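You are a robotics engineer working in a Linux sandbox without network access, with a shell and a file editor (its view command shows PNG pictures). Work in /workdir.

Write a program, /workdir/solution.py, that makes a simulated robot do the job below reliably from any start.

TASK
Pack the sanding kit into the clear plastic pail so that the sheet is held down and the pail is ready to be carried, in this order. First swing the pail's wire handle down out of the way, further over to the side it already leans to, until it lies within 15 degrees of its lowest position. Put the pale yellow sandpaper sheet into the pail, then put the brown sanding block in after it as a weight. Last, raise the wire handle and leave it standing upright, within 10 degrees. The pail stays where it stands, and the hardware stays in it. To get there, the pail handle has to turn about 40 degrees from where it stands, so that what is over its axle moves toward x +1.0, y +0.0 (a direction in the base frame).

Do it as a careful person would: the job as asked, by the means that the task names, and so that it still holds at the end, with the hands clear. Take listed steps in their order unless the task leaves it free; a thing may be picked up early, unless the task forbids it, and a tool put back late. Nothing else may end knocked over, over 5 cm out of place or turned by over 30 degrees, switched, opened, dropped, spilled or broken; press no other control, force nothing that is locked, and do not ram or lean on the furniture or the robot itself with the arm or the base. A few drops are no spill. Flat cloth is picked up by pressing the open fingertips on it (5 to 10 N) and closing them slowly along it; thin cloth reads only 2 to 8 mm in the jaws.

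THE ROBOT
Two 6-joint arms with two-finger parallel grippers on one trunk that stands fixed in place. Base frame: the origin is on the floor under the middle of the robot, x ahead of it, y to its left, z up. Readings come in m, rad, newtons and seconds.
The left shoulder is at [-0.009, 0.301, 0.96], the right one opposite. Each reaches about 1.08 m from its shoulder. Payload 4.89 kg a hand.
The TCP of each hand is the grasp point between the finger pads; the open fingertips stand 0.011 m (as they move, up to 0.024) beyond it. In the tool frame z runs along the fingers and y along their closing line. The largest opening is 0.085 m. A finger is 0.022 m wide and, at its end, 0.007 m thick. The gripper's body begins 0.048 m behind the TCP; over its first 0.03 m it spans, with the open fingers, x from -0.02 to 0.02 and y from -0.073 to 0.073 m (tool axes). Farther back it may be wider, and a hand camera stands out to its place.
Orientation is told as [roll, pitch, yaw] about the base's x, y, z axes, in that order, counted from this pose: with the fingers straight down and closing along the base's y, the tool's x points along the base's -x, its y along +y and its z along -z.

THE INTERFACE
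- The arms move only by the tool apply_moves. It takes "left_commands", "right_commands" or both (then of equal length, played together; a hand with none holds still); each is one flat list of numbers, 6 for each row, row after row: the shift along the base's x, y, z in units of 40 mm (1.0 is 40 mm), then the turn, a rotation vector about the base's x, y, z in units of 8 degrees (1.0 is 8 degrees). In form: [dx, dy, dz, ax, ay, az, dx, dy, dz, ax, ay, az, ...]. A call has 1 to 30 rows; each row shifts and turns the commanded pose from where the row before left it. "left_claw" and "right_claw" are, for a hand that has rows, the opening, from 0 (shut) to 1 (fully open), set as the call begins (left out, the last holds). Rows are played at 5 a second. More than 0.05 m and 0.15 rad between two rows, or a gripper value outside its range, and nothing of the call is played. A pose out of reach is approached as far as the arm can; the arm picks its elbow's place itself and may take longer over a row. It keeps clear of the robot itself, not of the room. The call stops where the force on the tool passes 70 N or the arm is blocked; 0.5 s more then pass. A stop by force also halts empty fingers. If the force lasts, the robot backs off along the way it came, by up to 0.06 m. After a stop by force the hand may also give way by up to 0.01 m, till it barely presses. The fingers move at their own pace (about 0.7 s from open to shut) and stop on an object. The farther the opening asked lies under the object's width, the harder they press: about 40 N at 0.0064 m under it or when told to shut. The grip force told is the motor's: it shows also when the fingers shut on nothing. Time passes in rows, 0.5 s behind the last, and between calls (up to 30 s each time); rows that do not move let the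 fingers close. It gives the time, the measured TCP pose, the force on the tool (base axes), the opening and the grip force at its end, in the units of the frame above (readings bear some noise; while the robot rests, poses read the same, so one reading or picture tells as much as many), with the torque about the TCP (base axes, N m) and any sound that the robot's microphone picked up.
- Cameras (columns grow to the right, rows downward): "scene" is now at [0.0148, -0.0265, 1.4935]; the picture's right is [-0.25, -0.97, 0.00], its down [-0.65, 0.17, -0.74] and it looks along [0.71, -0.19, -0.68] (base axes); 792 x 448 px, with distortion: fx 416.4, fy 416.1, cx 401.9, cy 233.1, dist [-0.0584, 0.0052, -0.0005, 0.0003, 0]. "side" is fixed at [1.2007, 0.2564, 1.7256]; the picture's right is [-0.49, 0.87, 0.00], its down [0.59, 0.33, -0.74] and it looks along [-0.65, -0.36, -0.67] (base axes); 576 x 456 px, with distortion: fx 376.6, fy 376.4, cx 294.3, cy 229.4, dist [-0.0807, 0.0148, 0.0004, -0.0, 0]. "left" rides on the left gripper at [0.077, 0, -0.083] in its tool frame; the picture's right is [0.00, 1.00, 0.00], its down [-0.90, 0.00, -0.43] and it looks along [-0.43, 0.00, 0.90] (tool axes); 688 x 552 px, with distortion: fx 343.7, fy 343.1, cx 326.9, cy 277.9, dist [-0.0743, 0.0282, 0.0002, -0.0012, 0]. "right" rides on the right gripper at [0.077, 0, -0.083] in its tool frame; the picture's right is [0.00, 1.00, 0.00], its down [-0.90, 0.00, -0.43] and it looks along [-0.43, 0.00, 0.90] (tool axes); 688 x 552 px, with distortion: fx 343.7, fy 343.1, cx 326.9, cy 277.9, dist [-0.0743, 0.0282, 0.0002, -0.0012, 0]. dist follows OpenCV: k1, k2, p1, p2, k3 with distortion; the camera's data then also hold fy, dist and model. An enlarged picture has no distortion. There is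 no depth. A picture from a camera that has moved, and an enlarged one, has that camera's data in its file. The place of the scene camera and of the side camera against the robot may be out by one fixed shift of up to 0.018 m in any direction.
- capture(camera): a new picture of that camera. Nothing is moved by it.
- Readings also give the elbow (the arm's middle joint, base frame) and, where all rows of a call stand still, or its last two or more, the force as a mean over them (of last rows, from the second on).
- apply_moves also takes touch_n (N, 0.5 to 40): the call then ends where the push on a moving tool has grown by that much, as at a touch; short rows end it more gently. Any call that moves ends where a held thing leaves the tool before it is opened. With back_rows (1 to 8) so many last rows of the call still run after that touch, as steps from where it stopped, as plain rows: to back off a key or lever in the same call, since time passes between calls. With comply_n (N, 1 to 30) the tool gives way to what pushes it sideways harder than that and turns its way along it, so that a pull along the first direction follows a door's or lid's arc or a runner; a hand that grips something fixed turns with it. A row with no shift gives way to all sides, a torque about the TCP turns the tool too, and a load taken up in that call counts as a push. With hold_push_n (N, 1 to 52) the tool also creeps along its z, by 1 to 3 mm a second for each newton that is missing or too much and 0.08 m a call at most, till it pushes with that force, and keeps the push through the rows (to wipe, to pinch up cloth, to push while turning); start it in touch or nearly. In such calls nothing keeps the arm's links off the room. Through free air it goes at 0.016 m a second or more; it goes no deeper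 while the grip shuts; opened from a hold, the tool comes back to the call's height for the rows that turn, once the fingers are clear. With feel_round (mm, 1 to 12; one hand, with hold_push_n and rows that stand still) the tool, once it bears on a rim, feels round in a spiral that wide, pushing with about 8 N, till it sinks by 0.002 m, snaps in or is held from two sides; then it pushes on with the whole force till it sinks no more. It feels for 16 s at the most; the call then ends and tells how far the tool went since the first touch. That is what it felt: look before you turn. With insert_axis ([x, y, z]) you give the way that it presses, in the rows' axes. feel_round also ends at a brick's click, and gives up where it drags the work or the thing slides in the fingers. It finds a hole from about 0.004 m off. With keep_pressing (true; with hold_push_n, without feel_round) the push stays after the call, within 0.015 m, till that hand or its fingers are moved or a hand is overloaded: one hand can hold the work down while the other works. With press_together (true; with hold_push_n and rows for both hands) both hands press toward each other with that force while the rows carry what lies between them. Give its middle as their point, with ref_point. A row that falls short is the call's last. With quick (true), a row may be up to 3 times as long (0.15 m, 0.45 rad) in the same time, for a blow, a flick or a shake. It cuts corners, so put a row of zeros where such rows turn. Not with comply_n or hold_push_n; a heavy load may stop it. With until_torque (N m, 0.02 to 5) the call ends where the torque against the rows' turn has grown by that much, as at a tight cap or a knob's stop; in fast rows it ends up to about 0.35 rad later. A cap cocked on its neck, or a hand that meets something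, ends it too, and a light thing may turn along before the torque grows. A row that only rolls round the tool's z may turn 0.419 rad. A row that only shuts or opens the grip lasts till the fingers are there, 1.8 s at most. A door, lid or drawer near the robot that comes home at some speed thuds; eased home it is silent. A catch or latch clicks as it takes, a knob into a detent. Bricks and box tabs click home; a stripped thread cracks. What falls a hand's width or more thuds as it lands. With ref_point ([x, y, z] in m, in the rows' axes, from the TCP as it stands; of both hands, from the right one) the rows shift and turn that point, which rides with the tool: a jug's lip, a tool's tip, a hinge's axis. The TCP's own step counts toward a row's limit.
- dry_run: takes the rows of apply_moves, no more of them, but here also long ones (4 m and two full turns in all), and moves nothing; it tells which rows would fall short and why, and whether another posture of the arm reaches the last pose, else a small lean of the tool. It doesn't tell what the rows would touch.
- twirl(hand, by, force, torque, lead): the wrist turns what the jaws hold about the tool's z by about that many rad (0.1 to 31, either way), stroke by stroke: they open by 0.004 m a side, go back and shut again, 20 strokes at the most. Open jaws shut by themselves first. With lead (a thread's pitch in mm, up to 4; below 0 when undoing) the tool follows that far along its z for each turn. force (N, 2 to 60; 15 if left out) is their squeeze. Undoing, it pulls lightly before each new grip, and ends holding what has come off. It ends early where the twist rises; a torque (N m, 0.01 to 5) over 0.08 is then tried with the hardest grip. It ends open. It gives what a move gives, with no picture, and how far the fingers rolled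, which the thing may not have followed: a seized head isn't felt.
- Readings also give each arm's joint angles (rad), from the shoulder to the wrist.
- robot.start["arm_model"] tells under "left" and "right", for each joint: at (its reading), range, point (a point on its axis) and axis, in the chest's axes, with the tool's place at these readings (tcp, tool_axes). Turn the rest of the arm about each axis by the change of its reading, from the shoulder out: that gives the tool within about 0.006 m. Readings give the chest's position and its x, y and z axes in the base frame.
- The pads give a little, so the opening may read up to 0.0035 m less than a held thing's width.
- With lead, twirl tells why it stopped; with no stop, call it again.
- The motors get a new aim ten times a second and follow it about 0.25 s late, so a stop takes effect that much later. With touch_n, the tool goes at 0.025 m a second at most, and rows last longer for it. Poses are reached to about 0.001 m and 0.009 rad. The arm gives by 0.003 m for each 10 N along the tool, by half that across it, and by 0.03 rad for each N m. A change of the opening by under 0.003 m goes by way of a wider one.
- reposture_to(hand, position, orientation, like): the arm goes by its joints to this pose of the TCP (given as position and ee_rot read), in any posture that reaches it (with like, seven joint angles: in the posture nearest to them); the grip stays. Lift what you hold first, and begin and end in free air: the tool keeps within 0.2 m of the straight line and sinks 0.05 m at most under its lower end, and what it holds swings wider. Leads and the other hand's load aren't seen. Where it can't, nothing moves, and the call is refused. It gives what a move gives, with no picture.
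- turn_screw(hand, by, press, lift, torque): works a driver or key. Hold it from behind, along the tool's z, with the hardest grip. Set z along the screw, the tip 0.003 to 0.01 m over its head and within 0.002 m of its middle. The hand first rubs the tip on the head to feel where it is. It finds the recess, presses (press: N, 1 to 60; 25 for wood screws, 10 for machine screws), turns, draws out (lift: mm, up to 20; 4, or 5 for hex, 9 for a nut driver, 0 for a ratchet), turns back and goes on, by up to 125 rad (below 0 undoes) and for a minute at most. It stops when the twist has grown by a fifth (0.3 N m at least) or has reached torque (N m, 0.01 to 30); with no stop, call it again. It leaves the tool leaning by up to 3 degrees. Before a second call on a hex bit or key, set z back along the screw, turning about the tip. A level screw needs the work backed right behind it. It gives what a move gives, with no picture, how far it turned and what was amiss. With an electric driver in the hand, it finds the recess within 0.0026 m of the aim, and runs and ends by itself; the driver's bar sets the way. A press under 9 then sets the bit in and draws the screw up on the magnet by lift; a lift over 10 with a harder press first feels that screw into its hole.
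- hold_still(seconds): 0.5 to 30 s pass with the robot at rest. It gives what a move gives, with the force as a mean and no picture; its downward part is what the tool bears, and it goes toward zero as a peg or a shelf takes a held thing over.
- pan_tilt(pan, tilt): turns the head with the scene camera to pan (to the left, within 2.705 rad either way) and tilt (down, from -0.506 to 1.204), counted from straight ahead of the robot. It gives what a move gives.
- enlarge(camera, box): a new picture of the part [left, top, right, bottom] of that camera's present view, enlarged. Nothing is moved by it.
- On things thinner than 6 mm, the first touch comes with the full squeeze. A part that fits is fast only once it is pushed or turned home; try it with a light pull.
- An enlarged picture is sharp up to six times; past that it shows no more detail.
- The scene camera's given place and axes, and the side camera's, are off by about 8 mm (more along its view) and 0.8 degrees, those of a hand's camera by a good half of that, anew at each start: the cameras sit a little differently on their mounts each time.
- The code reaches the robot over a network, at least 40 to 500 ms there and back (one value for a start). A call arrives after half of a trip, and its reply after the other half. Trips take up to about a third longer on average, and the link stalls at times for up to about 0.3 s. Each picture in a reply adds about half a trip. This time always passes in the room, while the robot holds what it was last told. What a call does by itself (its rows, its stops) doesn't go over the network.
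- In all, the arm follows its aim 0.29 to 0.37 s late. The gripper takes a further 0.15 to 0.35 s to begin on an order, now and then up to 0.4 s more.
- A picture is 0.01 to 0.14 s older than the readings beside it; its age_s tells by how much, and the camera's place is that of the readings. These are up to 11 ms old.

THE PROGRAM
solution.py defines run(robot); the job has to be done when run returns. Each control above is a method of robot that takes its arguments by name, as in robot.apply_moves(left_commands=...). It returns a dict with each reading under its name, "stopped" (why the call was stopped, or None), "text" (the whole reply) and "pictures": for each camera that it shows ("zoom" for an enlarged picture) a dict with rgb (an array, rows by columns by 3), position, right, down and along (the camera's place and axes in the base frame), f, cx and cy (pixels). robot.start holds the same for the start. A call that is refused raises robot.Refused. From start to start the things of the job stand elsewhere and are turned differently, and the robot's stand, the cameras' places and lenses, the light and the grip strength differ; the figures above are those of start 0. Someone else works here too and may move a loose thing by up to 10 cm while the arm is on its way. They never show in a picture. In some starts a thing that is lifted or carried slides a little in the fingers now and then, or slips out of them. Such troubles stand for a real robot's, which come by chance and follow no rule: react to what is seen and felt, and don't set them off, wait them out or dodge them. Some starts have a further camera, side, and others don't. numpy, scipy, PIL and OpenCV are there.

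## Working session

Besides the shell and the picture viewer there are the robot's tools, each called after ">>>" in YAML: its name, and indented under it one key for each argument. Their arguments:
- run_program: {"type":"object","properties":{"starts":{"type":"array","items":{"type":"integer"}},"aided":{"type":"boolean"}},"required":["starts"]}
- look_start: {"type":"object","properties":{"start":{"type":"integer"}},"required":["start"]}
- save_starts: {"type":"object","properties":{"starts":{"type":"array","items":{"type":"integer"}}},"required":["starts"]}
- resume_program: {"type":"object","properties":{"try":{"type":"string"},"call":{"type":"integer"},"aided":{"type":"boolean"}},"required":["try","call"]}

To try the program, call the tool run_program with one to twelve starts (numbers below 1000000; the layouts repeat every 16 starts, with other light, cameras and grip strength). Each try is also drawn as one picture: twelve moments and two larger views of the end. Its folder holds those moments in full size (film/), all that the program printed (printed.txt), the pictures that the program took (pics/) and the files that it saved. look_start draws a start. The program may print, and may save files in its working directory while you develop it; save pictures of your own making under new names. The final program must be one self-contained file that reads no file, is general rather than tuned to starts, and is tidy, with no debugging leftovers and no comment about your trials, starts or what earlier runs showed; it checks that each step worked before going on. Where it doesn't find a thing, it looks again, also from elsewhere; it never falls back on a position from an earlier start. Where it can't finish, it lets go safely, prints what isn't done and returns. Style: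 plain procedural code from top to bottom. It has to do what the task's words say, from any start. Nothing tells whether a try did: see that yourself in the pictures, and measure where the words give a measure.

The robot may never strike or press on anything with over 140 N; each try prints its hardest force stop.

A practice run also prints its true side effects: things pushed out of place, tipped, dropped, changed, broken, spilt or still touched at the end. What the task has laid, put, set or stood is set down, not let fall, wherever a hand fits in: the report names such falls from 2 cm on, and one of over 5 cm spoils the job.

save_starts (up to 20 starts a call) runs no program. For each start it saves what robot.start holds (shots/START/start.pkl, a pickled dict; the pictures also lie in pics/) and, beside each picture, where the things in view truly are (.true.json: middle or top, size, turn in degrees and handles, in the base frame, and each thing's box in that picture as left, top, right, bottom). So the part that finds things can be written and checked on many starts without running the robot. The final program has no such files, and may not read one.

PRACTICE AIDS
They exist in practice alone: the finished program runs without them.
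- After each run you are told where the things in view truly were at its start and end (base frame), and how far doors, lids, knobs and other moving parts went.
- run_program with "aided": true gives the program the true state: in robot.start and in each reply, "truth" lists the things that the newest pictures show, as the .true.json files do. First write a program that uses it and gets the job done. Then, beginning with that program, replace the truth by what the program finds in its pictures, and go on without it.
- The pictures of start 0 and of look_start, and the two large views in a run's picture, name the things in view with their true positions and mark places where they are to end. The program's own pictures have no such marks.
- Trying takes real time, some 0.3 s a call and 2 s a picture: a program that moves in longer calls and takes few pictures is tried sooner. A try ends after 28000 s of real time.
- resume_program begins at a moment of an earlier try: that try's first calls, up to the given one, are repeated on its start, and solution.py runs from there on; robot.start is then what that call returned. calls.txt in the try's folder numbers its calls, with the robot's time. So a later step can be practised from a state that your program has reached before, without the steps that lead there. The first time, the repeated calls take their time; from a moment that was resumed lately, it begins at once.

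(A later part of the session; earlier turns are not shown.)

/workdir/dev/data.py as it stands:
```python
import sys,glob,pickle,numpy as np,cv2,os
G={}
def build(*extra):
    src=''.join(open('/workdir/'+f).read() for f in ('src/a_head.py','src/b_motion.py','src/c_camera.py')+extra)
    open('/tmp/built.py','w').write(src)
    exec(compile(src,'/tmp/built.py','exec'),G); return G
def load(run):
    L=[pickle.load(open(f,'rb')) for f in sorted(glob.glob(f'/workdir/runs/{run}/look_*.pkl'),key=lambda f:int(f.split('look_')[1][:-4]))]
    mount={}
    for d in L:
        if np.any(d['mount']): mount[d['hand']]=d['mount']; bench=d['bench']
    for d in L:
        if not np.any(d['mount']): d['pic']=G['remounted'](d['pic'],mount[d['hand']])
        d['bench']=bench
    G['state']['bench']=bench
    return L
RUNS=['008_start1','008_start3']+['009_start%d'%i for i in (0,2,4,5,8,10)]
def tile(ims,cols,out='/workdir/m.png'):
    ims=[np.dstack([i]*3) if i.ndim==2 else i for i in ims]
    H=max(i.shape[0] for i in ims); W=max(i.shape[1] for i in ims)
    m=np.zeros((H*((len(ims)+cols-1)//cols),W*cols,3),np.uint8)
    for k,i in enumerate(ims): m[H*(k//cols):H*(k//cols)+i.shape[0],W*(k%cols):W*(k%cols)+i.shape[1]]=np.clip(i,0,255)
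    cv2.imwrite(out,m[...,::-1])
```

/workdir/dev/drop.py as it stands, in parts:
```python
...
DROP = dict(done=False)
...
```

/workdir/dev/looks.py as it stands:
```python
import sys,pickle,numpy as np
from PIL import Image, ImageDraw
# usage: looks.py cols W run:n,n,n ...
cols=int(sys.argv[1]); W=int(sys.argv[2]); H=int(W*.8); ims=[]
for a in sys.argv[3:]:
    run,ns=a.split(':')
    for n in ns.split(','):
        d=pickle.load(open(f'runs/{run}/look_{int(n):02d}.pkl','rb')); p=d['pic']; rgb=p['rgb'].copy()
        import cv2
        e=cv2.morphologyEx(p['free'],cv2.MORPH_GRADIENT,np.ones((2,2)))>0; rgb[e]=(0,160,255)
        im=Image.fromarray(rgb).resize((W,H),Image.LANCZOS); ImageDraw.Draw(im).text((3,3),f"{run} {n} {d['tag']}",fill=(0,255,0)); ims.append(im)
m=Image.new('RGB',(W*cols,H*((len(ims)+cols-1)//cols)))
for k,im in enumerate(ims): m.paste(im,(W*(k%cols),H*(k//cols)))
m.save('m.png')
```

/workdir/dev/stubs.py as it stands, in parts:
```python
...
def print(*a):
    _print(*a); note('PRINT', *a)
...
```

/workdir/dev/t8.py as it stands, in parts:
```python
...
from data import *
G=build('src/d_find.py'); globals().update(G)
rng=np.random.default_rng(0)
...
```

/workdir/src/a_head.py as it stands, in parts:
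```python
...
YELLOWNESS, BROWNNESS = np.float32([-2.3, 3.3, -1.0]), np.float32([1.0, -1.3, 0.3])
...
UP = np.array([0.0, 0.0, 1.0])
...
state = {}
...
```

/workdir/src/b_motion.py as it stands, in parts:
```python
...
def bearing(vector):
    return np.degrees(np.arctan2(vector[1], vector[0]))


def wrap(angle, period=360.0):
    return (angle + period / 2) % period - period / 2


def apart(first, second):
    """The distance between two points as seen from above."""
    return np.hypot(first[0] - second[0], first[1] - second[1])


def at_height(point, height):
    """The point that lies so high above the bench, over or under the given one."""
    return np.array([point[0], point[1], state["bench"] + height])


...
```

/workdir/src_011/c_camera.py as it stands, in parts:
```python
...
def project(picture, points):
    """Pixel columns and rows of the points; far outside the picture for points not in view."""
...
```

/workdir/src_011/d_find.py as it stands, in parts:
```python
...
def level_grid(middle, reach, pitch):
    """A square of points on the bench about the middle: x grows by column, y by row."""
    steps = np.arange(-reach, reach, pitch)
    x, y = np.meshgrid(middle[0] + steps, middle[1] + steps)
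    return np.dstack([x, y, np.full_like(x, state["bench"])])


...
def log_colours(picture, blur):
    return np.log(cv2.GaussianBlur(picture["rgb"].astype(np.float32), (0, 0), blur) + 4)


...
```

```bash
cd /workdir; cat > dev/after.sh <<'E'
#!/bin/sh
# after.sh run n : condensed log after the first mishap
awk '/DROP|left the tool/{f=1} f' runs/$1/log.txt | grep -v "look_around\|^left\|^right\|^chest\|^head\|^time\|^stopped\|inspect_pail\|see_handle\|see_pail\|park" | sed -e "s/{'pail hand.*'sanding b'/'b'/; s/'size': //; s/'centre': //; s/'//g" | cut -c1-170 | head -$2
E
chmod +x dev/after.sh; for s in 0 2 4 1; do echo == $s; dev/after.sh 012_start$s 17; done; for s in 3 5 9 8; do echo == $s; dev/after.sh 012_start$s 11; done
```

```text
== 0
DROP at row 13 of 18 beside at 8
 61 t143.1 l put_in<transfer n13  p[0.6018, -0.0916, 1.2496] r[-2.7, 10.8, 65.1] F[-0.5, -0.9, -0.7] o0.0622 g40  
 62 t145.2 l put_in<transfer n4 {t_claw: 1.0} p[0.586, -0.1958, 1.2571] r[-5.2, 19.5, 83.5] F[0.2, 0.2, 0.3] o0.0849 g0  
PRINT Looking again: dev drop.
 63 t146.7 l set_opening<let_go n2 {t_claw: 1.0} p[0.5861, -0.1955, 1.2572] r[-5.2, 19.5, 83.5] F[-0.4, -0.2, -0.6] o0.0849 g0  
 64 t148.4 l move<transfer n2  p[0.5863, -0.1959, 1.3197] r[-11.1, 24.6, 83.7] F[0.4, 0.3, -0.2] o0.0849 g0  
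      agreed_on None
      agreed_on {[0.677, 0.002, 0.899], yaw: 79.38, length: 0.11, width: 0.062, fill: 0.97, [0.11, 0.062, 0.03], score: 7.142}
 83 t189.0 l move<close_in n6 {t_claw: 1.0} p[0.6678, 0.0095, 1.2412] r[-1.8, 0.9, 79.3] F[-0.4, 0.2, -0.4] o0.0849 g0  
    look 32 left close_in<pick_block b: ([0.676, 0.002, 0.915], 79.0)}
      see_block {[0.677, 0.002, 0.899], yaw: 79.216, length: 0.111, width: 0.064, fill: 0.988, [0.11, 0.062, 0.03], score: 0.953}
 85 t193.2 l move<close_in n7 {t_claw: 1.0} p[0.6763, 0.0014, 0.963] r[-0.1, -0.2, 79.3] F[0.6, -0.5, -1.0] o0.0849 g0  
    look 33 left close_in<pick_block b: ([0.676, 0.002, 0.915], 79.0)}
      see_block {[0.677, 0.002, 0.899], yaw: 79.114, length: 0.107, width: 0.061, fill: 0.99, [0.11, 0.062, 0.03], score: 0.935}
 87 t195.3 l move<pick_block n1 {t_claw: 1.0} p[0.6774, 0.0012, 0.963] r[-0.1, -0.2, 79.3] F[-0.2, 0.4, 0.3] o0.0849 g0  
 88 t198.3 l feel<pick_block n9 {ouch_n: 5} p[0.678, 0.0021, 0.9222] r[0.4, 0.2, 79.3] F[-0.1, 0.2, -0.2] o0.0849 g0  
 89 t200.5 l set_opening<pick_block n2 {t_claw: 0.59} p[0.6779, 0.0021, 0.9224] r[0.4, 0.2, 79.3] F[0.0, -0.2, 0.8] o0.0621 g40  
== 2
DROP at row 6 of 16 beside at 8
 61 t106.2 l put_in<transfer n6  p[0.6159, 0.0943, 1.1765] r[-0.1, -0.2, 52.4] F[0.1, 0.7, -0.2] o0.0618 g32  
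 62 t107.8 l put_in<transfer n4 {t_claw: 1.0} p[0.5914, 0.0167, 1.2473] r[-0.2, 3.7, 66.8] F[0.1, 0.4, -0.2] o0.0848 g0  
PRINT Looking again: dev drop.
 63 t108.9 l set_opening<let_go n2 {t_claw: 1.0} p[0.5915, 0.0171, 1.2473] r[-0.2, 3.7, 66.7] F[0.7, 0.1, -0.4] o0.0848 g0  
 64 t110.3 l move<transfer n2  p[0.5908, 0.0166, 1.3209] r[-2.2, 4.1, 67.0] F[-1.0, 0.0, -0.5] o0.0848 g0  
      agreed_on None
      agreed_on {[0.617, 0.096, 0.902], yaw: 88.264, length: 0.11, width: 0.06, fill: 1.0, [0.11, 0.062, 0.03], score: 9.061}
 83 t142.7 l move<close_in n6 {t_claw: 1.0} p[0.6179, 0.0945, 1.2437] r[0.0, 0.2, 88.1] F[0.2, -0.2, 0.7] o0.0848 g0  
    look 32 left close_in<pick_block b: ([0.617, 0.093, 0.915], 88.0)}
      see_block {[0.617, 0.094, 0.902], yaw: 90.0, length: 0.108, width: 0.064, fill: 1.011, [0.11, 0.062, 0.03], score: 0.961}
 85 t145.0 l move<close_in n7 {t_claw: 1.0} p[0.615, 0.0942, 0.9679] r[0.1, -0.3, 90.0] F[0.2, 0.1, -0.1] o0.0848 g0  
    look 33 left close_in<pick_block b: ([0.617, 0.093, 0.915], 88.0)}
      see_block {[0.617, 0.093, 0.902], yaw: 88.21, length: 0.107, width: 0.061, fill: 1.003, [0.11, 0.062, 0.03], score: 0.943}
 87 t146.2 l move<pick_block n1 {t_claw: 1.0} p[0.6176, 0.0935, 0.9634] r[-0.4, -0.1, 88.5] F[-0.3, -0.7, 0.5] o0.0848 g0  
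 88 t148.4 l feel<pick_block n8 {ouch_n: 5} p[0.618, 0.0938, 0.923] r[0.4, 0.2, 88.0] F[0.4, -0.2, 0.7] o0.0848 g0  
 89 t150.1 l set_opening<pick_block n2 {t_claw: 0.59} p[0.618, 0.0938, 0.9232] r[0.3, 0.2, 88.0] F[-0.3, -0.7, 0.8] o0.0619 g32  
== 4
DROP at row 16 of 18 beside at 9
 61 t141.3 l put_in<transfer n16  p[0.5376, -0.1183, 1.2541] r[0.1, 11.7, 76.4] F[-0.4, 0.0, -0.2] o0.0618 g30  
 62 t142.9 l put_in<transfer n2 {t_claw: 1.0} p[0.5273, -0.1772, 1.2588] r[0.1, 14.7, 88.2] F[-0.8, -0.8, -0.1] o0.0849 g0  
PRINT Looking again: dev drop.
 63 t144.5 l set_opening<let_go n2 {t_claw: 1.0} p[0.5277, -0.1769, 1.2586] r[0.2, 14.8, 88.2] F[0.4, 0.3, 0.6] o0.0849 g0  
 64 t146.0 l move<transfer n2  p[0.5269, -0.176, 1.3204] r[-3.8, 19.4, 88.3] F[0.8, 0.3, 0.0] o0.0849 g0  
      agreed_on {[0.514, -0.186, 0.9], yaw: 97.943, length: 0.113, width: 0.066, fill: 0.978, [0.11, 0.062, 0.03], score: 4.397}
 69 t154.0 l move<close_in n3 {t_claw: 1.0} p[0.505, -0.1729, 1.242] r[-1.3, 2.8, 97.8] F[0.3, -0.6, -0.1] o0.0849 g0  
    look 24 left close_in<pick_block b: ([0.513, -0.186, 0.927], 97.0)}
      see_block {[0.513, -0.185, 0.9], yaw: 97.352, length: 0.114, width: 0.067, fill: 0.973, [0.11, 0.062, 0.03], score: 0.861}
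 71 t157.4 l move<close_in n7 {t_claw: 1.0} p[0.5126, -0.1859, 0.9616] r[0.1, -0.3, 97.4] F[0.6, 0.6, -0.6] o0.0849 g0  
    look 25 left close_in<pick_block b: ([0.513, -0.186, 0.927], 97.0)}
      see_block {[0.511, -0.175, 0.9], yaw: 96.34, length: 0.127, width: 0.07, fill: 0.94, [0.11, 0.062, 0.03], score: 0.638}
 73 t159.6 l move<close_in n1 {t_claw: 1.0} p[0.5114, -0.1788, 0.9639] r[-0.4, -5.7, 96.4] F[0.4, 1.0, 0.3] o0.0849 g0  
    look 26 left close_in<pick_block b: ([0.513, -0.186, 0.927], 97.0)}
      see_block {[0.511, -0.173, 0.9], yaw: 96.71, length: 0.13, width: 0.07, fill: 0.934, [0.11, 0.062, 0.03], score: 0.593}
 75 t161.8 l move<pick_block n1 {t_claw: 1.0} p[0.511, -0.1759, 0.963] r[0.1, -4.4, 96.3] F[-0.8, -1.2, 0.5] o0.0849 g0  
== 1
DROP at row 13 of 16 beside at 8
 61 t120.6 l put_in<transfer n13  p[0.595, -0.1294, 1.2521] r[-4.3, 13.8, 91.5] F[1.1, -1.2, -0.5] o0.0621 g36  
 62 t122.1 l put_in<transfer n3 {t_claw: 1.0} p[0.5835, -0.2283, 1.26] r[-6.7, 22.2, 88.0] F[-0.6, -0.9, 0.1] o0.0852 g0  
PRINT Looking again: dev drop.
 63 t123.3 l set_opening<let_go n2 {t_claw: 1.0} p[0.5836, -0.2283, 1.2599] r[-6.7, 22.4, 88.0] F[0.6, 0.2, -0.3] o0.0852 g0  
 64 t124.6 l move<transfer n2  p[0.5835, -0.2271, 1.3202] r[-12.0, 28.6, 87.6] F[0.8, 0.0, -0.6] o0.0852 g0  
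      agreed_on None
      agreed_on {[0.619, -0.23, 0.9], yaw: 97.496, length: 0.113, width: 0.051, fill: 0.852, [0.11, 0.062, 0.03], score: 3.906}
PRINT Looking again: the left hand has no room to grip.
 83 t156.5 l set_opening<let_go n2 {t_claw: 1.0} p[0.5595, 0.1604, 1.3451] r[-0.1, 14.8, 59.8] F[0.4, -0.1, 0.7] o0.0852 g0  
 84 t157.8 l move<transfer n1  p[0.5601, 0.1602, 1.3208] r[-0.1, 14.8, 59.8] F[-0.4, 0.5, 0.6] o0.0852 g0  
      agreed_on None
      agreed_on {[0.615, -0.215, 0.9], yaw: 98.531, length: 0.092, width: 0.06, fill: 0.906, [0.11, 0.062, 0.03], score: 3.695}
PRINT Looking again: the left hand has no room to grip.
103 t192.3 l set_opening<let_go n2 {t_claw: 1.0} p[0.5595, 0.159, 1.3446] r[0.0, 14.7, 59.7] F[-0.1, 0.1, 0.2] o0.0852 g0  
104 t193.3 l move<transfer n1  p[0.5591, 0.1589, 1.3203] r[0.1, 14.7, 59.7] F[0.3, -1.1, 0.0] o0.0852 g0  
      agreed_on None
== 3
DROP at row 9 of 18 beside at 9
 63 t109.0 l put_in<transfer n9  p[0.6778, 0.1001, 1.2371] r[-0.1, -0.1, 39.0] F[-0.5, -0.5, -0.9] o0.0622 g26  
 64 t110.5 l put_in<transfer n4 {t_claw: 1.0} p[0.6111, -0.0014, 1.2462] r[0.1, 6.5, 61.0] F[0.2, -0.3, -0.3] o0.0849 g0  
PRINT Looking again: dev drop.
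 65 t111.6 l set_opening<let_go n2 {t_claw: 1.0} p[0.611, -0.0011, 1.2465] r[0.1, 6.6, 60.9] F[0.4, -1.1, -0.6] o0.0849 g0  
 66 t112.7 l move<transfer n2  p[0.6085, 0.0025, 1.3214] r[-6.9, 7.3, 61.1] F[-0.2, -0.6, 0.3] o0.0849 g0  
      agreed_on None
      agreed_on {[0.69, 0.041, 0.9], yaw: 43.264, length: 0.123, width: 0.038, fill: 0.804, [0.11, 0.03, 0.062], score: 3.916}
 85 t147.1 l move<close_in n28 {t_claw: 1.0} p[0.6799, 0.0718, 1.2746] r[4.8, -2.7, -136.6] F[-0.3, -0.3, 0.0] o0.0849 g0  
    look 32 left close_in<pick_block b: ([0.688, 0.047, 0.949], 39.0)}
      see_block {[0.69, 0.046, 0.9], yaw: 40.101, length: 0.115, width: 0.036, fill: 0.88, [0.11, 0.03, 0.062], score: 0.731}
== 5
DROP at row 9 of 16 beside at 8
 63 t119.6 l put_in<transfer n9  p[0.5836, 0.0518, 1.2429] r[0.2, 2.0, 83.3] F[0.3, -0.5, -0.5] o0.0618 g43  
 64 t121.3 l put_in<transfer n4 {t_claw: 1.0} p[0.5498, -0.0784, 1.2512] r[0.2, 9.4, 86.0] F[-0.2, 0.3, -0.2] o0.0854 g0  
PRINT Looking again: dev drop.
 65 t122.5 l set_opening<let_go n2 {t_claw: 1.0} p[0.5501, -0.0781, 1.2512] r[0.2, 9.5, 86.0] F[0.2, -0.2, 0.2] o0.0854 g0  
 66 t123.8 l move<transfer n2  p[0.5482, -0.077, 1.3212] r[-1.8, 10.8, 85.7] F[-0.5, 0.4, -0.1] o0.0854 g0  
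      agreed_on None
      agreed_on {[0.682, 0.055, 0.9], yaw: 157.521, length: 0.085, width: 0.044, fill: 0.966, [0.11, 0.03, 0.062], score: 2.861}
 85 t159.0 l move<close_in n13 {t_claw: 1.0} p[0.67, 0.0589, 1.277] r[-0.2, -1.9, -22.2] F[0.1, -0.7, 0.2] o0.0854 g0  
    look 32 left close_in<pick_block b: ([0.688, 0.043, 0.915], -23.0)}
      see_block None
== 9
DROP at row 9 of 17 beside at 8
 61 t134.8 l put_in<transfer n9  p[0.539, 0.1132, 1.2431] r[0.0, 2.1, 43.0] F[0.0, 0.4, -0.4] o0.0619 g34  
 62 t136.6 l put_in<transfer n4 {t_claw: 1.0} p[0.5332, -0.0077, 1.2523] r[0.3, 8.2, 65.5] F[-0.9, 0.3, 0.3] o0.0849 g0  
PRINT Looking again: dev drop.
 63 t138.0 l set_opening<let_go n2 {t_claw: 1.0} p[0.5337, -0.0081, 1.2519] r[0.2, 8.5, 65.5] F[0.3, 0.2, 0.5] o0.0849 g0  
 64 t139.5 l move<transfer n2  p[0.5324, -0.009, 1.3192] r[0.2, 8.5, 65.5] F[0.0, 0.0, -0.2] o0.0849 g0  
      agreed_on {[0.581, 0.059, 0.9], yaw: 180.0, length: 0.05, width: 0.03, fill: 0.861, [0.062, 0.03, 0.11], score: 3.375}
 69 t150.1 l move<close_in n15 {t_claw: 1.0} p[0.5798, 0.1133, 1.3192] r[-9.9, 0.0, -0.1] F[0.5, -0.2, -0.7] o0.0849 g0  
    look 24 left close_in<pick_block b: ([0.586, 0.081, 0.931], 56.0)}
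      see_block None
PRINT Looking again: it is not where it was.
== 8
DROP at row 11 of 17 beside at 9
 63 t116.3 l put_in<transfer n11  p[0.5604, 0.0242, 1.2464] r[0.0, 3.6, 69.3] F[-0.5, -0.4, -0.7] o0.0621 g38  
 64 t117.9 l put_in<transfer n4 {t_claw: 1.0} p[0.5345, -0.1064, 1.2563] r[-0.2, 10.8, 82.0] F[0.0, -0.2, 0.0] o0.0854 g0  
PRINT Looking again: dev drop.
 65 t119.1 l set_opening<let_go n2 {t_claw: 1.0} p[0.5344, -0.1063, 1.2567] r[-0.2, 11.0, 82.0] F[0.6, -0.4, 0.4] o0.0854 g0  
 66 t120.5 l move<transfer n2  p[0.5352, -0.1058, 1.3195] r[-2.4, 12.9, 82.0] F[0.9, 0.2, -0.2] o0.0854 g0  
      agreed_on None
      agreed_on None
      agreed_on None
      agreed_on None
PRINT Stopping: the block was not found.
```

```bash
cd /workdir; python dev/looks.py 4 430 012_start3:32,33,24,26 012_start5:32,24,26,28 012_start9:24,22,23,27 012_start1:22,23,25,29; dev/after.sh 012_start4 40 | tail -22; dev/after.sh 012_start3 22 | tail -11
```

```text
 77 t165.9 l move<pick_block n2  p[0.5116, -0.1767, 0.9628] r[-0.3, -4.2, 96.8] F[0.4, 0.4, -0.1] o0.0849 g0  
 78 t168.0 l move<pick_block n1 {t_claw: 0.85} p[0.5117, -0.1753, 0.9626] r[-0.1, -3.8, 96.8] F[0.5, -0.6, -0.2] o0.0721 g0  
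 79 t170.9 l feel<pick_block n8 {ouch_n: 5} p[0.512, -0.1731, 0.9279] r[0.1, -3.8, 96.8] F[-0.3, 0.6, 1.5] o0.0721 g0 TOUCH 
 80 t172.8 l set_opening<pick_block n2 {t_claw: 0.59} p[0.511, -0.1735, 0.9298] r[0.0, -3.6, 96.8] F[1.3, 0.5, 3.1] o0.0651 g31  
 81 t174.6 l move<carry n3  p[0.5121, -0.1769, 0.9761] r[-0.2, -4.1, 96.8] F[-0.2, 0.1, -1.0] o0.0651 g31  
 82 t178.4 l move<carry n13  p[0.5267, -0.1752, 1.26] r[0.2, 14.7, 87.9] F[-1.1, -0.3, -0.5] o0.0651 g31  
    look 27 left put_in<put_in b: ([0.526, -0.188, 1.261], 89.0)}
 84 t182.9 l move<carry n10  p[0.5273, -0.1762, 1.0607] r[-0.1, 0.1, 87.8] F[0.2, 0.1, -0.9] o0.0647 g30  
 85 t189.8 l feel<put_in n28 {ouch_n: 5} p[0.5265, -0.1768, 0.9263] r[-0.1, 0.1, 87.8] F[-0.8, 1.0, 0.1] o0.0632 g30 TOUCH 
 86 t191.8 l set_opening<put_in n2 {t_claw: 0.89} p[0.5265, -0.1769, 0.9266] r[-0.1, 0.1, 88.3] F[0.3, 0.3, -0.3] o0.0764 g0  
 87 t195.0 l move<put_in n10  p[0.528, -0.1756, 1.16] r[-0.1, 4.0, 87.9] F[-0.2, -0.3, 0.1] o0.0764 g0  
    look 28 left put_in<put_in b: ([0.528, -0.188, 0.925], 88.0)}
 89 t197.7 l move<put_in n4  p[0.5266, -0.1753, 1.2595] r[0.1, 15.3, 87.9] F[0.4, 0.9, -0.4] o0.0764 g0  
    look 29 left put_in<put_in b: ([0.528, -0.188, 0.925], 88.0)}
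      agreed_on {[0.53, -0.189, 0.9], yaw: 87.797, length: 0.113, width: 0.064, fill: 0.988, [0.11, 0.062, 0.03], score: 4.595}
 96 t214.8 r move<turn_handle n5 {t_claw: 0.35} p[0.6878, -0.2021, 1.1704] r[-24.1, 0.0, -92.0] F[0.2, 0.0, 0.0] o0.0297 g0  
    look 32 right turn_handle<swing_handle b: ([0.528, -0.188, 0.925], 88.0)}
 98 t217.6 r move<turn_handle n4  p[0.6697, -0.2022, 1.1352] r[-24.6, 0.0, -92.0] F[0.0, 0.7, -0.1] o0.0297 g0  
 99 t219.6 r set_opening<turn_handle n2 {t_claw: 0.1} p[0.6694, -0.2023, 1.1355] r[-24.6, 0.0, -92.0] F[-1.4, 0.1, 0.5] o0.0117 g10  
100 t224.7 r turn_handle<swing_handle n20  p[0.5153, -0.196, 1.2519] r[54.8, 0.1, -91.9] F[0.1, 0.6, -2.9] o0.0120 g9  
101 t226.7 r set_opening<turn_handle n2 {t_claw: 0.35} p[0.5153, -0.196, 1.252] r[54.7, 0.1, -91.9] F[0.2, 0.1, -1.1] o0.0300 g0  
102 t228.7 r move<turn_handle n4  p[0.477, -0.1954, 1.2774] r[54.7, 0.1, -91.9] F[-0.5, 0.5, -0.3] o0.0300 g0  
 87 t149.7 l move<close_in n8 {t_claw: 1.0} p[0.6872, 0.0455, 0.9966] r[-0.1, -0.2, -139.6] F[-0.3, 0.2, -0.4] o0.0849 g0  
    look 33 left close_in<pick_block b: ([0.688, 0.047, 0.949], 39.0)}
      see_block None
 89 t152.1 l move<close_in n7 {t_claw: 1.0} p[0.6743, 0.0542, 1.2719] r[3.8, 1.6, -140.4] F[0.2, 0.2, -0.7] o0.0849 g0  
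    look 34 left close_in<pick_block b: ([0.688, 0.047, 0.949], 39.0)}
      see_block {[0.69, 0.046, 0.9], yaw: 39.289, length: 0.12, width: 0.037, fill: 0.874, [0.11, 0.03, 0.062], score: 0.663}
 91 t154.5 l move<close_in n7 {t_claw: 1.0} p[0.6879, 0.0478, 0.997] r[0.0, 0.0, -140.5] F[0.0, 0.4, 1.6] o0.0849 g0  
    look 35 left close_in<pick_block b: ([0.688, 0.047, 0.949], 39.0)}
      see_block None
 93 t157.0 l move<close_in n7 {t_claw: 1.0} p[0.6799, 0.0565, 1.2732] r[3.0, 0.7, -140.4] F[-0.2, 0.7, -0.1] o0.0849 g0  
    look 36 left close_in<pick_block b: ([0.688, 0.047, 0.949], 39.0)}
```

View /workdir/m.png

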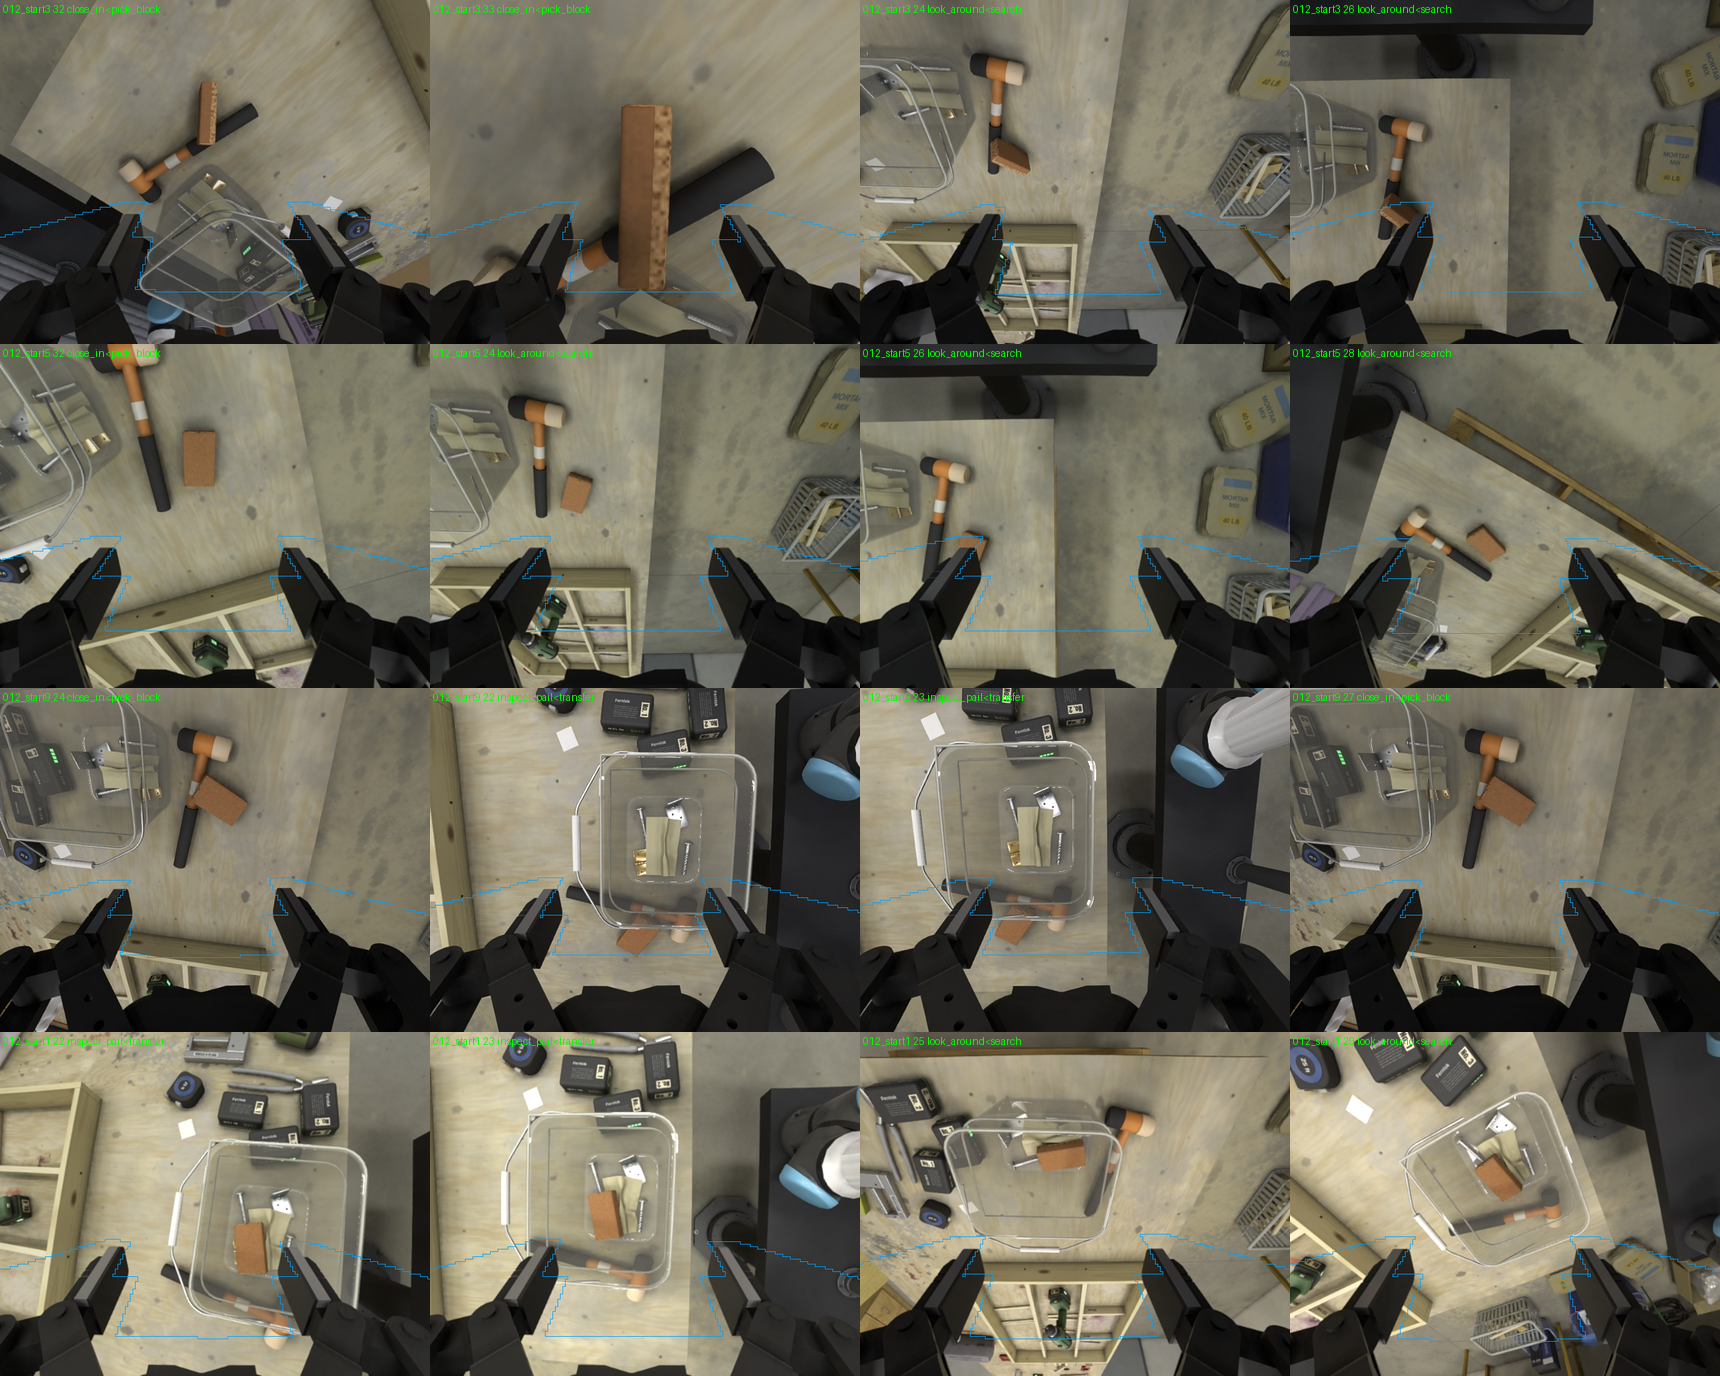

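```bash
cd /workdir; cat > dev/t9.py <<'E'
import sys; sys.path.insert(0,'dev')
from data import *
import matplotlib; matplotlib.use('Agg')
E
cat > dev/t9.py <<'E'
import sys; sys.path.insert(0,'dev')
from data import *
G=build('src/d_find.py'); globals().update(G)
ims=[]
for run,ns in (('012_start3',(32,24)),('012_start5',(32,28)),('012_start9',(24,22)),('012_start1',(23,25)),('012_start4',(24,0)),('012_start2',(32,2))):
    for n in ns:
        d=pickle.load(open(f'runs/{run}/look_{n:02d}.pkl','rb')); pic=d['pic']
        b=log_colours(pic,1.0)@BROWNNESS
        med=np.median(b[pic['free']>0])
        v=np.clip((b-med)/0.4,0,1)
        im=cv2.applyColorMap((v*255).astype(np.uint8),cv2.COLORMAP_TURBO)[...,::-1].copy()
        im[pic['free']==0]//=3
        cv2.putText(im,'%s %d med %.3f'%(run,n,med),(5,20),0,.6,(255,255,255),1)
        ims.append(cv2.resize(im,(430,345),interpolation=cv2.INTER_AREA))
bar=cv2.applyColorMap(np.tile(np.linspace(0,255,430).astype(np.uint8),(20,1)),cv2.COLORMAP_TURBO)[...,::-1]
ims[0][-20:]=bar
tile(ims,4)
E
python dev/t9.py
```

```text
(no output)
```

View /workdir/m.png

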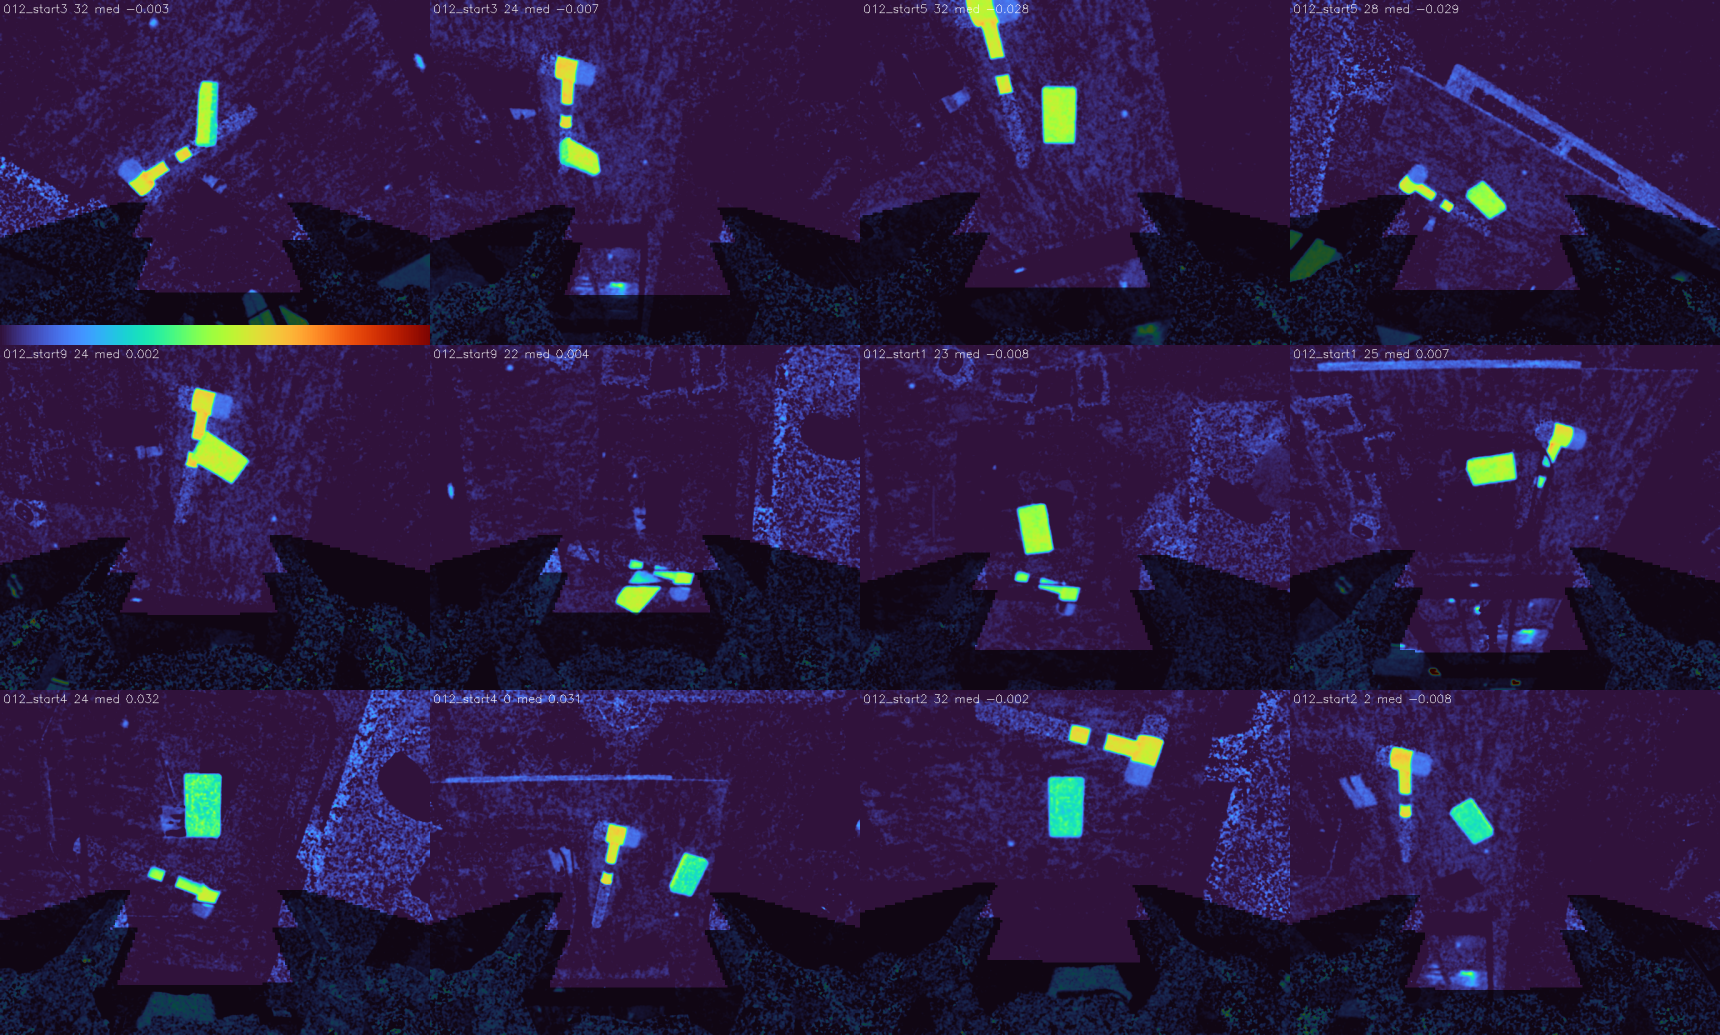

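```bash
cd /workdir; cat > dev/box.py <<'E'

BLOCK = np.array([0.11, 0.062, 0.03])
BLOCK_EDGES = np.array([np.roll([along, first, second], axis) for axis, count in enumerate((7, 4, 2))
                        for first in (-1, 1) for second in (-1, 1) for along in np.linspace(-1, 1, count + 2)[1:-1]])


def brown_edges(picture):
    """The picture with each pixel's distance to the edge of what is brown, below zero inside."""
    brown = log_colours(picture, 1.2) @ BROWNNESS
    mask = (brown > np.median(brown[picture["free"] > 0]) + 0.08).astype(np.uint8)
    mask = cv2.morphologyEx(cv2.morphologyEx(mask, cv2.MORPH_CLOSE, np.ones((3, 3))), cv2.MORPH_OPEN, np.ones((5, 5)))
    outside, inside = (cv2.distanceTransform(part, cv2.DIST_L2, 3) for part in (1 - mask, mask))
    return dict(picture, edges=np.where(picture["free"], outside - inside, np.nan).astype(np.float32))


def outline_match(picture, centres, axes, slack):
    """For each pose of the block, how well the points of its outline lie on brown edges; NaN for unseen ones."""
    eyes = np.einsum("ni,nij->nj", picture["position"] - centres, axes)
    facing = (np.abs(BLOCK_EDGES) == 1) & (BLOCK_EDGES * eyes[:, None] > BLOCK / 2)
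    points = centres[:, None] + (BLOCK_EDGES * BLOCK / 2) @ axes.transpose(0, 2, 1)
    pixels = cv2.remap(picture["edges"], *project(picture, points), cv2.INTER_LINEAR, borderValue=np.nan)
    misses = pixels * np.linalg.norm(eyes, axis=1, keepdims=True) / picture["f"]
    return np.where(facing.sum(2) == 1, 1 / (1 + (misses / slack) ** 2), np.nan)


def fit_block(pictures, place):
    """The pose near this place that fits the block to the pictures best, found by ever finer random trials."""
    random = np.random.default_rng(0)
    lying = Rotation.from_euler("xyz", [[roll, pitch, yaw] for roll, pitch in ((0, 0), (90, 0), (0, 90))
                                        for yaw in range(0, 180, 15)], degrees=True)
    turns, feet = lying, np.tile(at_height(place, 0), (len(lying), 1))
    for spread in np.geomspace(1, 0.04, 22):
        parents = np.arange(400) % len(feet)
        noise = random.normal(size=(400, 6)) * spread * (np.arange(400) >= len(feet))[:, None]
        turns, feet = Rotation.from_rotvec(0.2 * noise[:, 3:]) * turns[parents], feet[parents] + 0.014 * noise[:, :3]
        feet[:, 2] = np.clip(feet[:, 2], state["bench"], state["bench"] + 0.04)
        axes = turns.as_matrix()
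        centres = feet + (np.abs(axes[:, 2]) @ BLOCK / 2)[:, None] * UP
        matches = np.array([outline_match(picture, centres, axes, 0.002 + 0.008 * spread) for picture in pictures])
        best = np.argsort(-np.nansum(matches - 0.3, axis=(0, 2)))[:int(8 + 32 * spread)]
        turns, feet = turns[best], feet[best]
    match = matches[:, best[0]]
    views = np.sum(np.isfinite(match).sum(1) > 12)
    return dict(centre=centres[best[0]], axes=axes[best[0]], score=np.nanmean(match) if views >= 2 else 0.0)


def find_block(pictures, middle, reach):
    """The block's pose, tried at the places that the pictures agree to be brownest, or None."""
    pictures = [brown_edges(picture) for picture in pictures]
    grid = level_grid(middle, reach, 0.005) + 0.02 * UP
    edges = np.array([cv2.remap(p["edges"], *project(p, grid), cv2.INTER_LINEAR, borderValue=np.nan) for p in pictures])
    brown = cv2.blur(np.float32((edges < 0).sum(0) > np.maximum(1, 2 * (edges > 0).sum(0))), (9, 9))
    fits = []
    while brown.max() > 0.2 and len(fits) < 4:
        place = grid.reshape(-1, 3)[brown.argmax()]
        fits.append(fit_block(pictures, place))
        brown[np.linalg.norm(grid - place, axis=2) < 0.06] = 0
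    return fits
E
cat > dev/t10.py <<'E'
import sys,time; sys.path.insert(0,'dev')
from data import *
import itertools
G=build('src/d_find.py','dev/box.py'); globals().update(G)
def desc(f,t):
    A=f['axes']; k=np.abs(A[2]).argmax()
    return 'd%s f%d tilt%2.0f y%4.0f s%.2f'%(((f['centre']-t['centre'])*1000).round().astype(int),k,np.degrees(np.arccos(abs(A[2,k]))),wrap(bearing(A[:,0])-t['yaw'],180),f['score'])
for run in sys.argv[1:]:
    L=load(run); groups=[]
    for n,d in enumerate(L):
        tag='survey' if 'survey' in d['tag'] or n<2 else d['tag']
        if groups and groups[-1][0]==tag: groups[-1][1].append(n)
        else: groups.append([tag,[n]])
    done=0
    for tag,ns in groups:
        if not(tag=='survey' or tag.startswith('look_around') or tag.startswith('put_in') or tag=='inspect_pail<transfer'): continue
        if tag.startswith('put_in'):
            ns=ns[-2:]
        ns=ns[:10] if tag=='survey' else ns[:8]
        t=[v for k,v in L[ns[-1]]['truth'].items() if k.startswith('sanding')][0]
        if tag.startswith('put_in') and t['centre'][1]>0: continue
        if done>=4: break
        done+=1
        t0=time.time(); fits=find_block([L[n]['pic'] for n in ns],np.array([.68,0,.9]),.55)
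        fits.sort(key=lambda f:-f['score'])
        print(run[2:],tag[:9],ns[0],'%.1fs'%(time.time()-t0),desc(fits[0],t) if fits else None,'| others',[(round(f['score'],2),int(1000*apart(f['centre'],t['centre']))) for f in fits[1:]])
E
python dev/t10.py 012_start0 012_start1 012_start2 012_start3 012_start4 012_start5 012_start8 012_start9 011_start7 2>&1 | sed 's/np.float64//g'
```

```text
2_start0 survey 0 4.6s d[0 1 0] f2 tilt 0 y  -1 s0.61 | others [((0.61), 0), ((0.28), 199), ((0.27), 179)]
2_start0 inspect_p 22 0.7s d[-137  -78   81] f0 tilt21 y   3 s0.00 | others [(0.0, 25)]
2_start0 look_arou 24 4.1s d[1 0 0] f2 tilt 0 y  -1 s0.61 | others [((0.61), 1), ((0.3), 153), ((0.29), 134)]
2_start0 put_in<pu 35 1.2s d[ 1  1 -6] f2 tilt 5 y   1 s0.88 | others [((0.87), 1), ((0.53), 153), ((0.53), 153)]
2_start1 survey 0 5.3s d[-1 -1  1] f2 tilt 2 y   0 s0.59 | others [((0.59), 1), ((0.29), 190), ((0.28), 201)]
2_start1 inspect_p 22 1.3s d[ 1 -2  1] f2 tilt27 y  -0 s0.84 | others [((0.82), 1), ((0.57), 82), ((0.57), 141)]
2_start1 look_arou 24 4.5s d[ 1 -2  1] f2 tilt13 y   1 s0.59 | others [((0.59), 2), ((0.31), 157), ((0.31), 157)]
2_start1 inspect_p 32 0.9s d[ 1 -3  2] f2 tilt13 y  -0 s0.83 | others [((0.83), 2), ((0.57), 141)]
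2_start2 survey 0 5.1s d[0 2 2] f2 tilt 0 y   0 s0.53 | others [((0.53), 1), ((0.3), 208), ((0.3), 207)]
2_start2 inspect_p 22 1.2s d[ -5 -43  45] f0 tilt 8 y -29 s0.60 | others [((0.6), 158), ((0.57), 168), ((0.5), 118)]
2_start2 look_arou 24 4.3s d[-1  2  4] f2 tilt 2 y  -0 s0.57 | others [((0.57), 2), ((0.31), 143), ((0.28), 138)]
2_start2 put_in<pu 35 1.1s d[-1  3 -6] f2 tilt 8 y   1 s0.90 | others [((0.9), 2), ((0.57), 159), ((0.56), 156)]
2_start3 survey 0 5.3s d[1 0 1] f2 tilt 0 y  -0 s0.55 | others [((0.55), 1), ((0.28), 263), ((0.27), 282)]
2_start3 inspect_p 22 0.8s d[-179  -15    9] f0 tilt21 y  32 s0.57 | others [((0.55), 193), ((0.49), 128)]
2_start3 look_arou 24 3.5s d[-3 -1 -1] f1 tilt20 y   1 s0.51 | others [((0.29), 167), ((0.28), 170), ((0.27), 139)]
2_start3 inspect_p 40 0.7s d[-190  -16   16] f0 tilt30 y  85 s0.60 | others [((0.6), 190), ((0.5), 129)]
2_start4 survey 0 4.4s d[ 1 -1  1] f2 tilt 2 y  -0 s0.61 | others [((0.61), 1), ((0.29), 229), ((0.25), 213)]
2_start4 inspect_p 22 1.0s d[ 0  0 -4] f2 tilt 8 y   1 s0.83 | others [((0.81), 1), ((0.6), 171), ((0.43), 162)]
2_start4 put_in<pu 28 1.2s d[ 3 -1 -4] f2 tilt 6 y  -0 s0.87 | others [((0.85), 1), ((0.57), 166), ((0.57), 166)]
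2_start5 survey 0 4.5s d[1 1 2] f2 tilt 2 y  -0 s0.64 | others [((0.64), 0), ((0.29), 220), ((0.29), 208)]
2_start5 inspect_p 22 0.9s d[-191  -65   49] f0 tilt28 y -40 s0.54 | others [((0.54), 201), ((0.47), 145), (0.0, 11)]
2_start5 look_arou 24 3.8s d[ 1 -1  1] f2 tilt 1 y  -0 s0.54 | others [((0.54), 1), ((0.3), 206), ((0.29), 200)]
2_start5 inspect_p 33 0.7s d[-192  -57   47] f0 tilt23 y -40 s0.58 | others [((0.45), 146), (0.0, 20)]
2_start8 survey 0 4.7s d[ 0 -1  1] f2 tilt 0 y   0 s0.63 | others [((0.63), 0), ((0.29), 256), ((0.27), 247)]
2_start8 inspect_p 22 0.9s d[ 546 -800  948] f0 tilt23 y -62 s0.62 | others [((0.56), 975), ((0.48), 1026)]
2_start8 look_arou 24 3.2s d[ 544 -805  949] f0 tilt27 y -73 s0.30 | others [((0.29), 968), ((0.27), 984)]
2_start9 survey 0 5.0s d[0 1 0] f2 tilt 1 y  -0 s0.60 | others [((0.6), 0), ((0.29), 128), ((0.29), 128)]
2_start9 inspect_p 22 1.1s d[-28 -58  57] f0 tilt25 y  -3 s0.66 | others [((0.65), 2), ((0.64), 2), ((0.63), 68)]
2_start9 inspect_p 25 1.1s d[1 2 8] f2 tilt25 y  -0 s0.65 | others [((0.65), 2), ((0.61), 58), ((0.61), 101)]
2_start9 inspect_p 28 1.2s d[1 2 7] f2 tilt24 y  -1 s0.66 | others [((0.66), 1), ((0.64), 91), ((0.58), 64)]
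1_start7 survey 0 5.1s d[ 0 -1  1] f2 tilt 2 y   0 s0.63 | others [((0.63), 0), ((0.28), 254), ((0.28), 235)]
1_start7 look_arou 20 3.6s d[-1 -1  0] f2 tilt 0 y   0 s0.64 | others [((0.63), 0), ((0.29), 256), ((0.27), 243)]
1_start7 look_arou 33 4.1s d[ 0 -1  1] f2 tilt 1 y   0 s0.64 | others [((0.64), 0), ((0.28), 186), ((0.28), 186)]
1_start7 put_in<pa 43 0.0s None | others []
```

```bash
cd /workdir; cat > dev/t11.py <<'E'
import sys,time; sys.path.insert(0,'dev')
from data import *
G=build('src/d_find.py','dev/box.py'); globals().update(G)
ims=[]
for run,ns in (('012_start2',range(10)),('012_start3',range(24,32))):
    L=load(run); pics=[brown_edges(L[n]['pic']) for n in ns]
    t=[v for k,v in L[ns[-1]]['truth'].items() if k.startswith('sanding')][0]
    f=fit_block(pics,np.array(t['centre']))
    for n,p in zip(ns,pics):
        m=outline_match(p,f['centre'][None],f['axes'][None],.0023)[0]
        print(run,n,L[n]['hand'],np.isfinite(m).sum(),'%.2f'%np.nanmean(m))
        pts=f['centre']+(BLOCK_EDGES*BLOCK/2)@f['axes'].T; c,r=project(p,pts)
        c0,r0=int(np.clip(c.mean(),60,620)),int(np.clip(r.mean(),60,490))
        im=p['rgb'].copy(); im[np.abs(p['edges']+.5)<.6]=(0,255,0)
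        im=cv2.resize(im[r0-60:r0+60,c0-60:c0+60],None,fx=2,fy=2,interpolation=cv2.INTER_NEAREST)
        for a,b,w in zip(c,r,m):
            if np.isfinite(w): cv2.circle(im,(int(2*(a-c0+60.5)),int(2*(b-r0+60.5))),2,(0,0,255),-1)
        ims.append(im)
tile(ims,6)
E
python dev/t11.py 2>/dev/null | paste - - - 
```

```text
012_start2 0 left 26 0.51	012_start2 1 right 26 0.46	012_start2 2 left 26 0.57
012_start2 3 right 26 0.55	012_start2 4 left 26 0.69	012_start2 5 right 26 0.45
012_start2 6 left 26 0.75	012_start2 7 right 26 0.15	012_start2 8 left 26 0.62
012_start2 9 right 26 0.57	012_start3 24 left 26 0.73	012_start3 25 right 26 0.32
012_start3 26 left 13 0.30	012_start3 27 right 12 0.24	012_start3 28 left 26 0.66
012_start3 29 right 26 0.33	012_start3 30 left 26 0.77	012_start3 31 right 26 0.47
```

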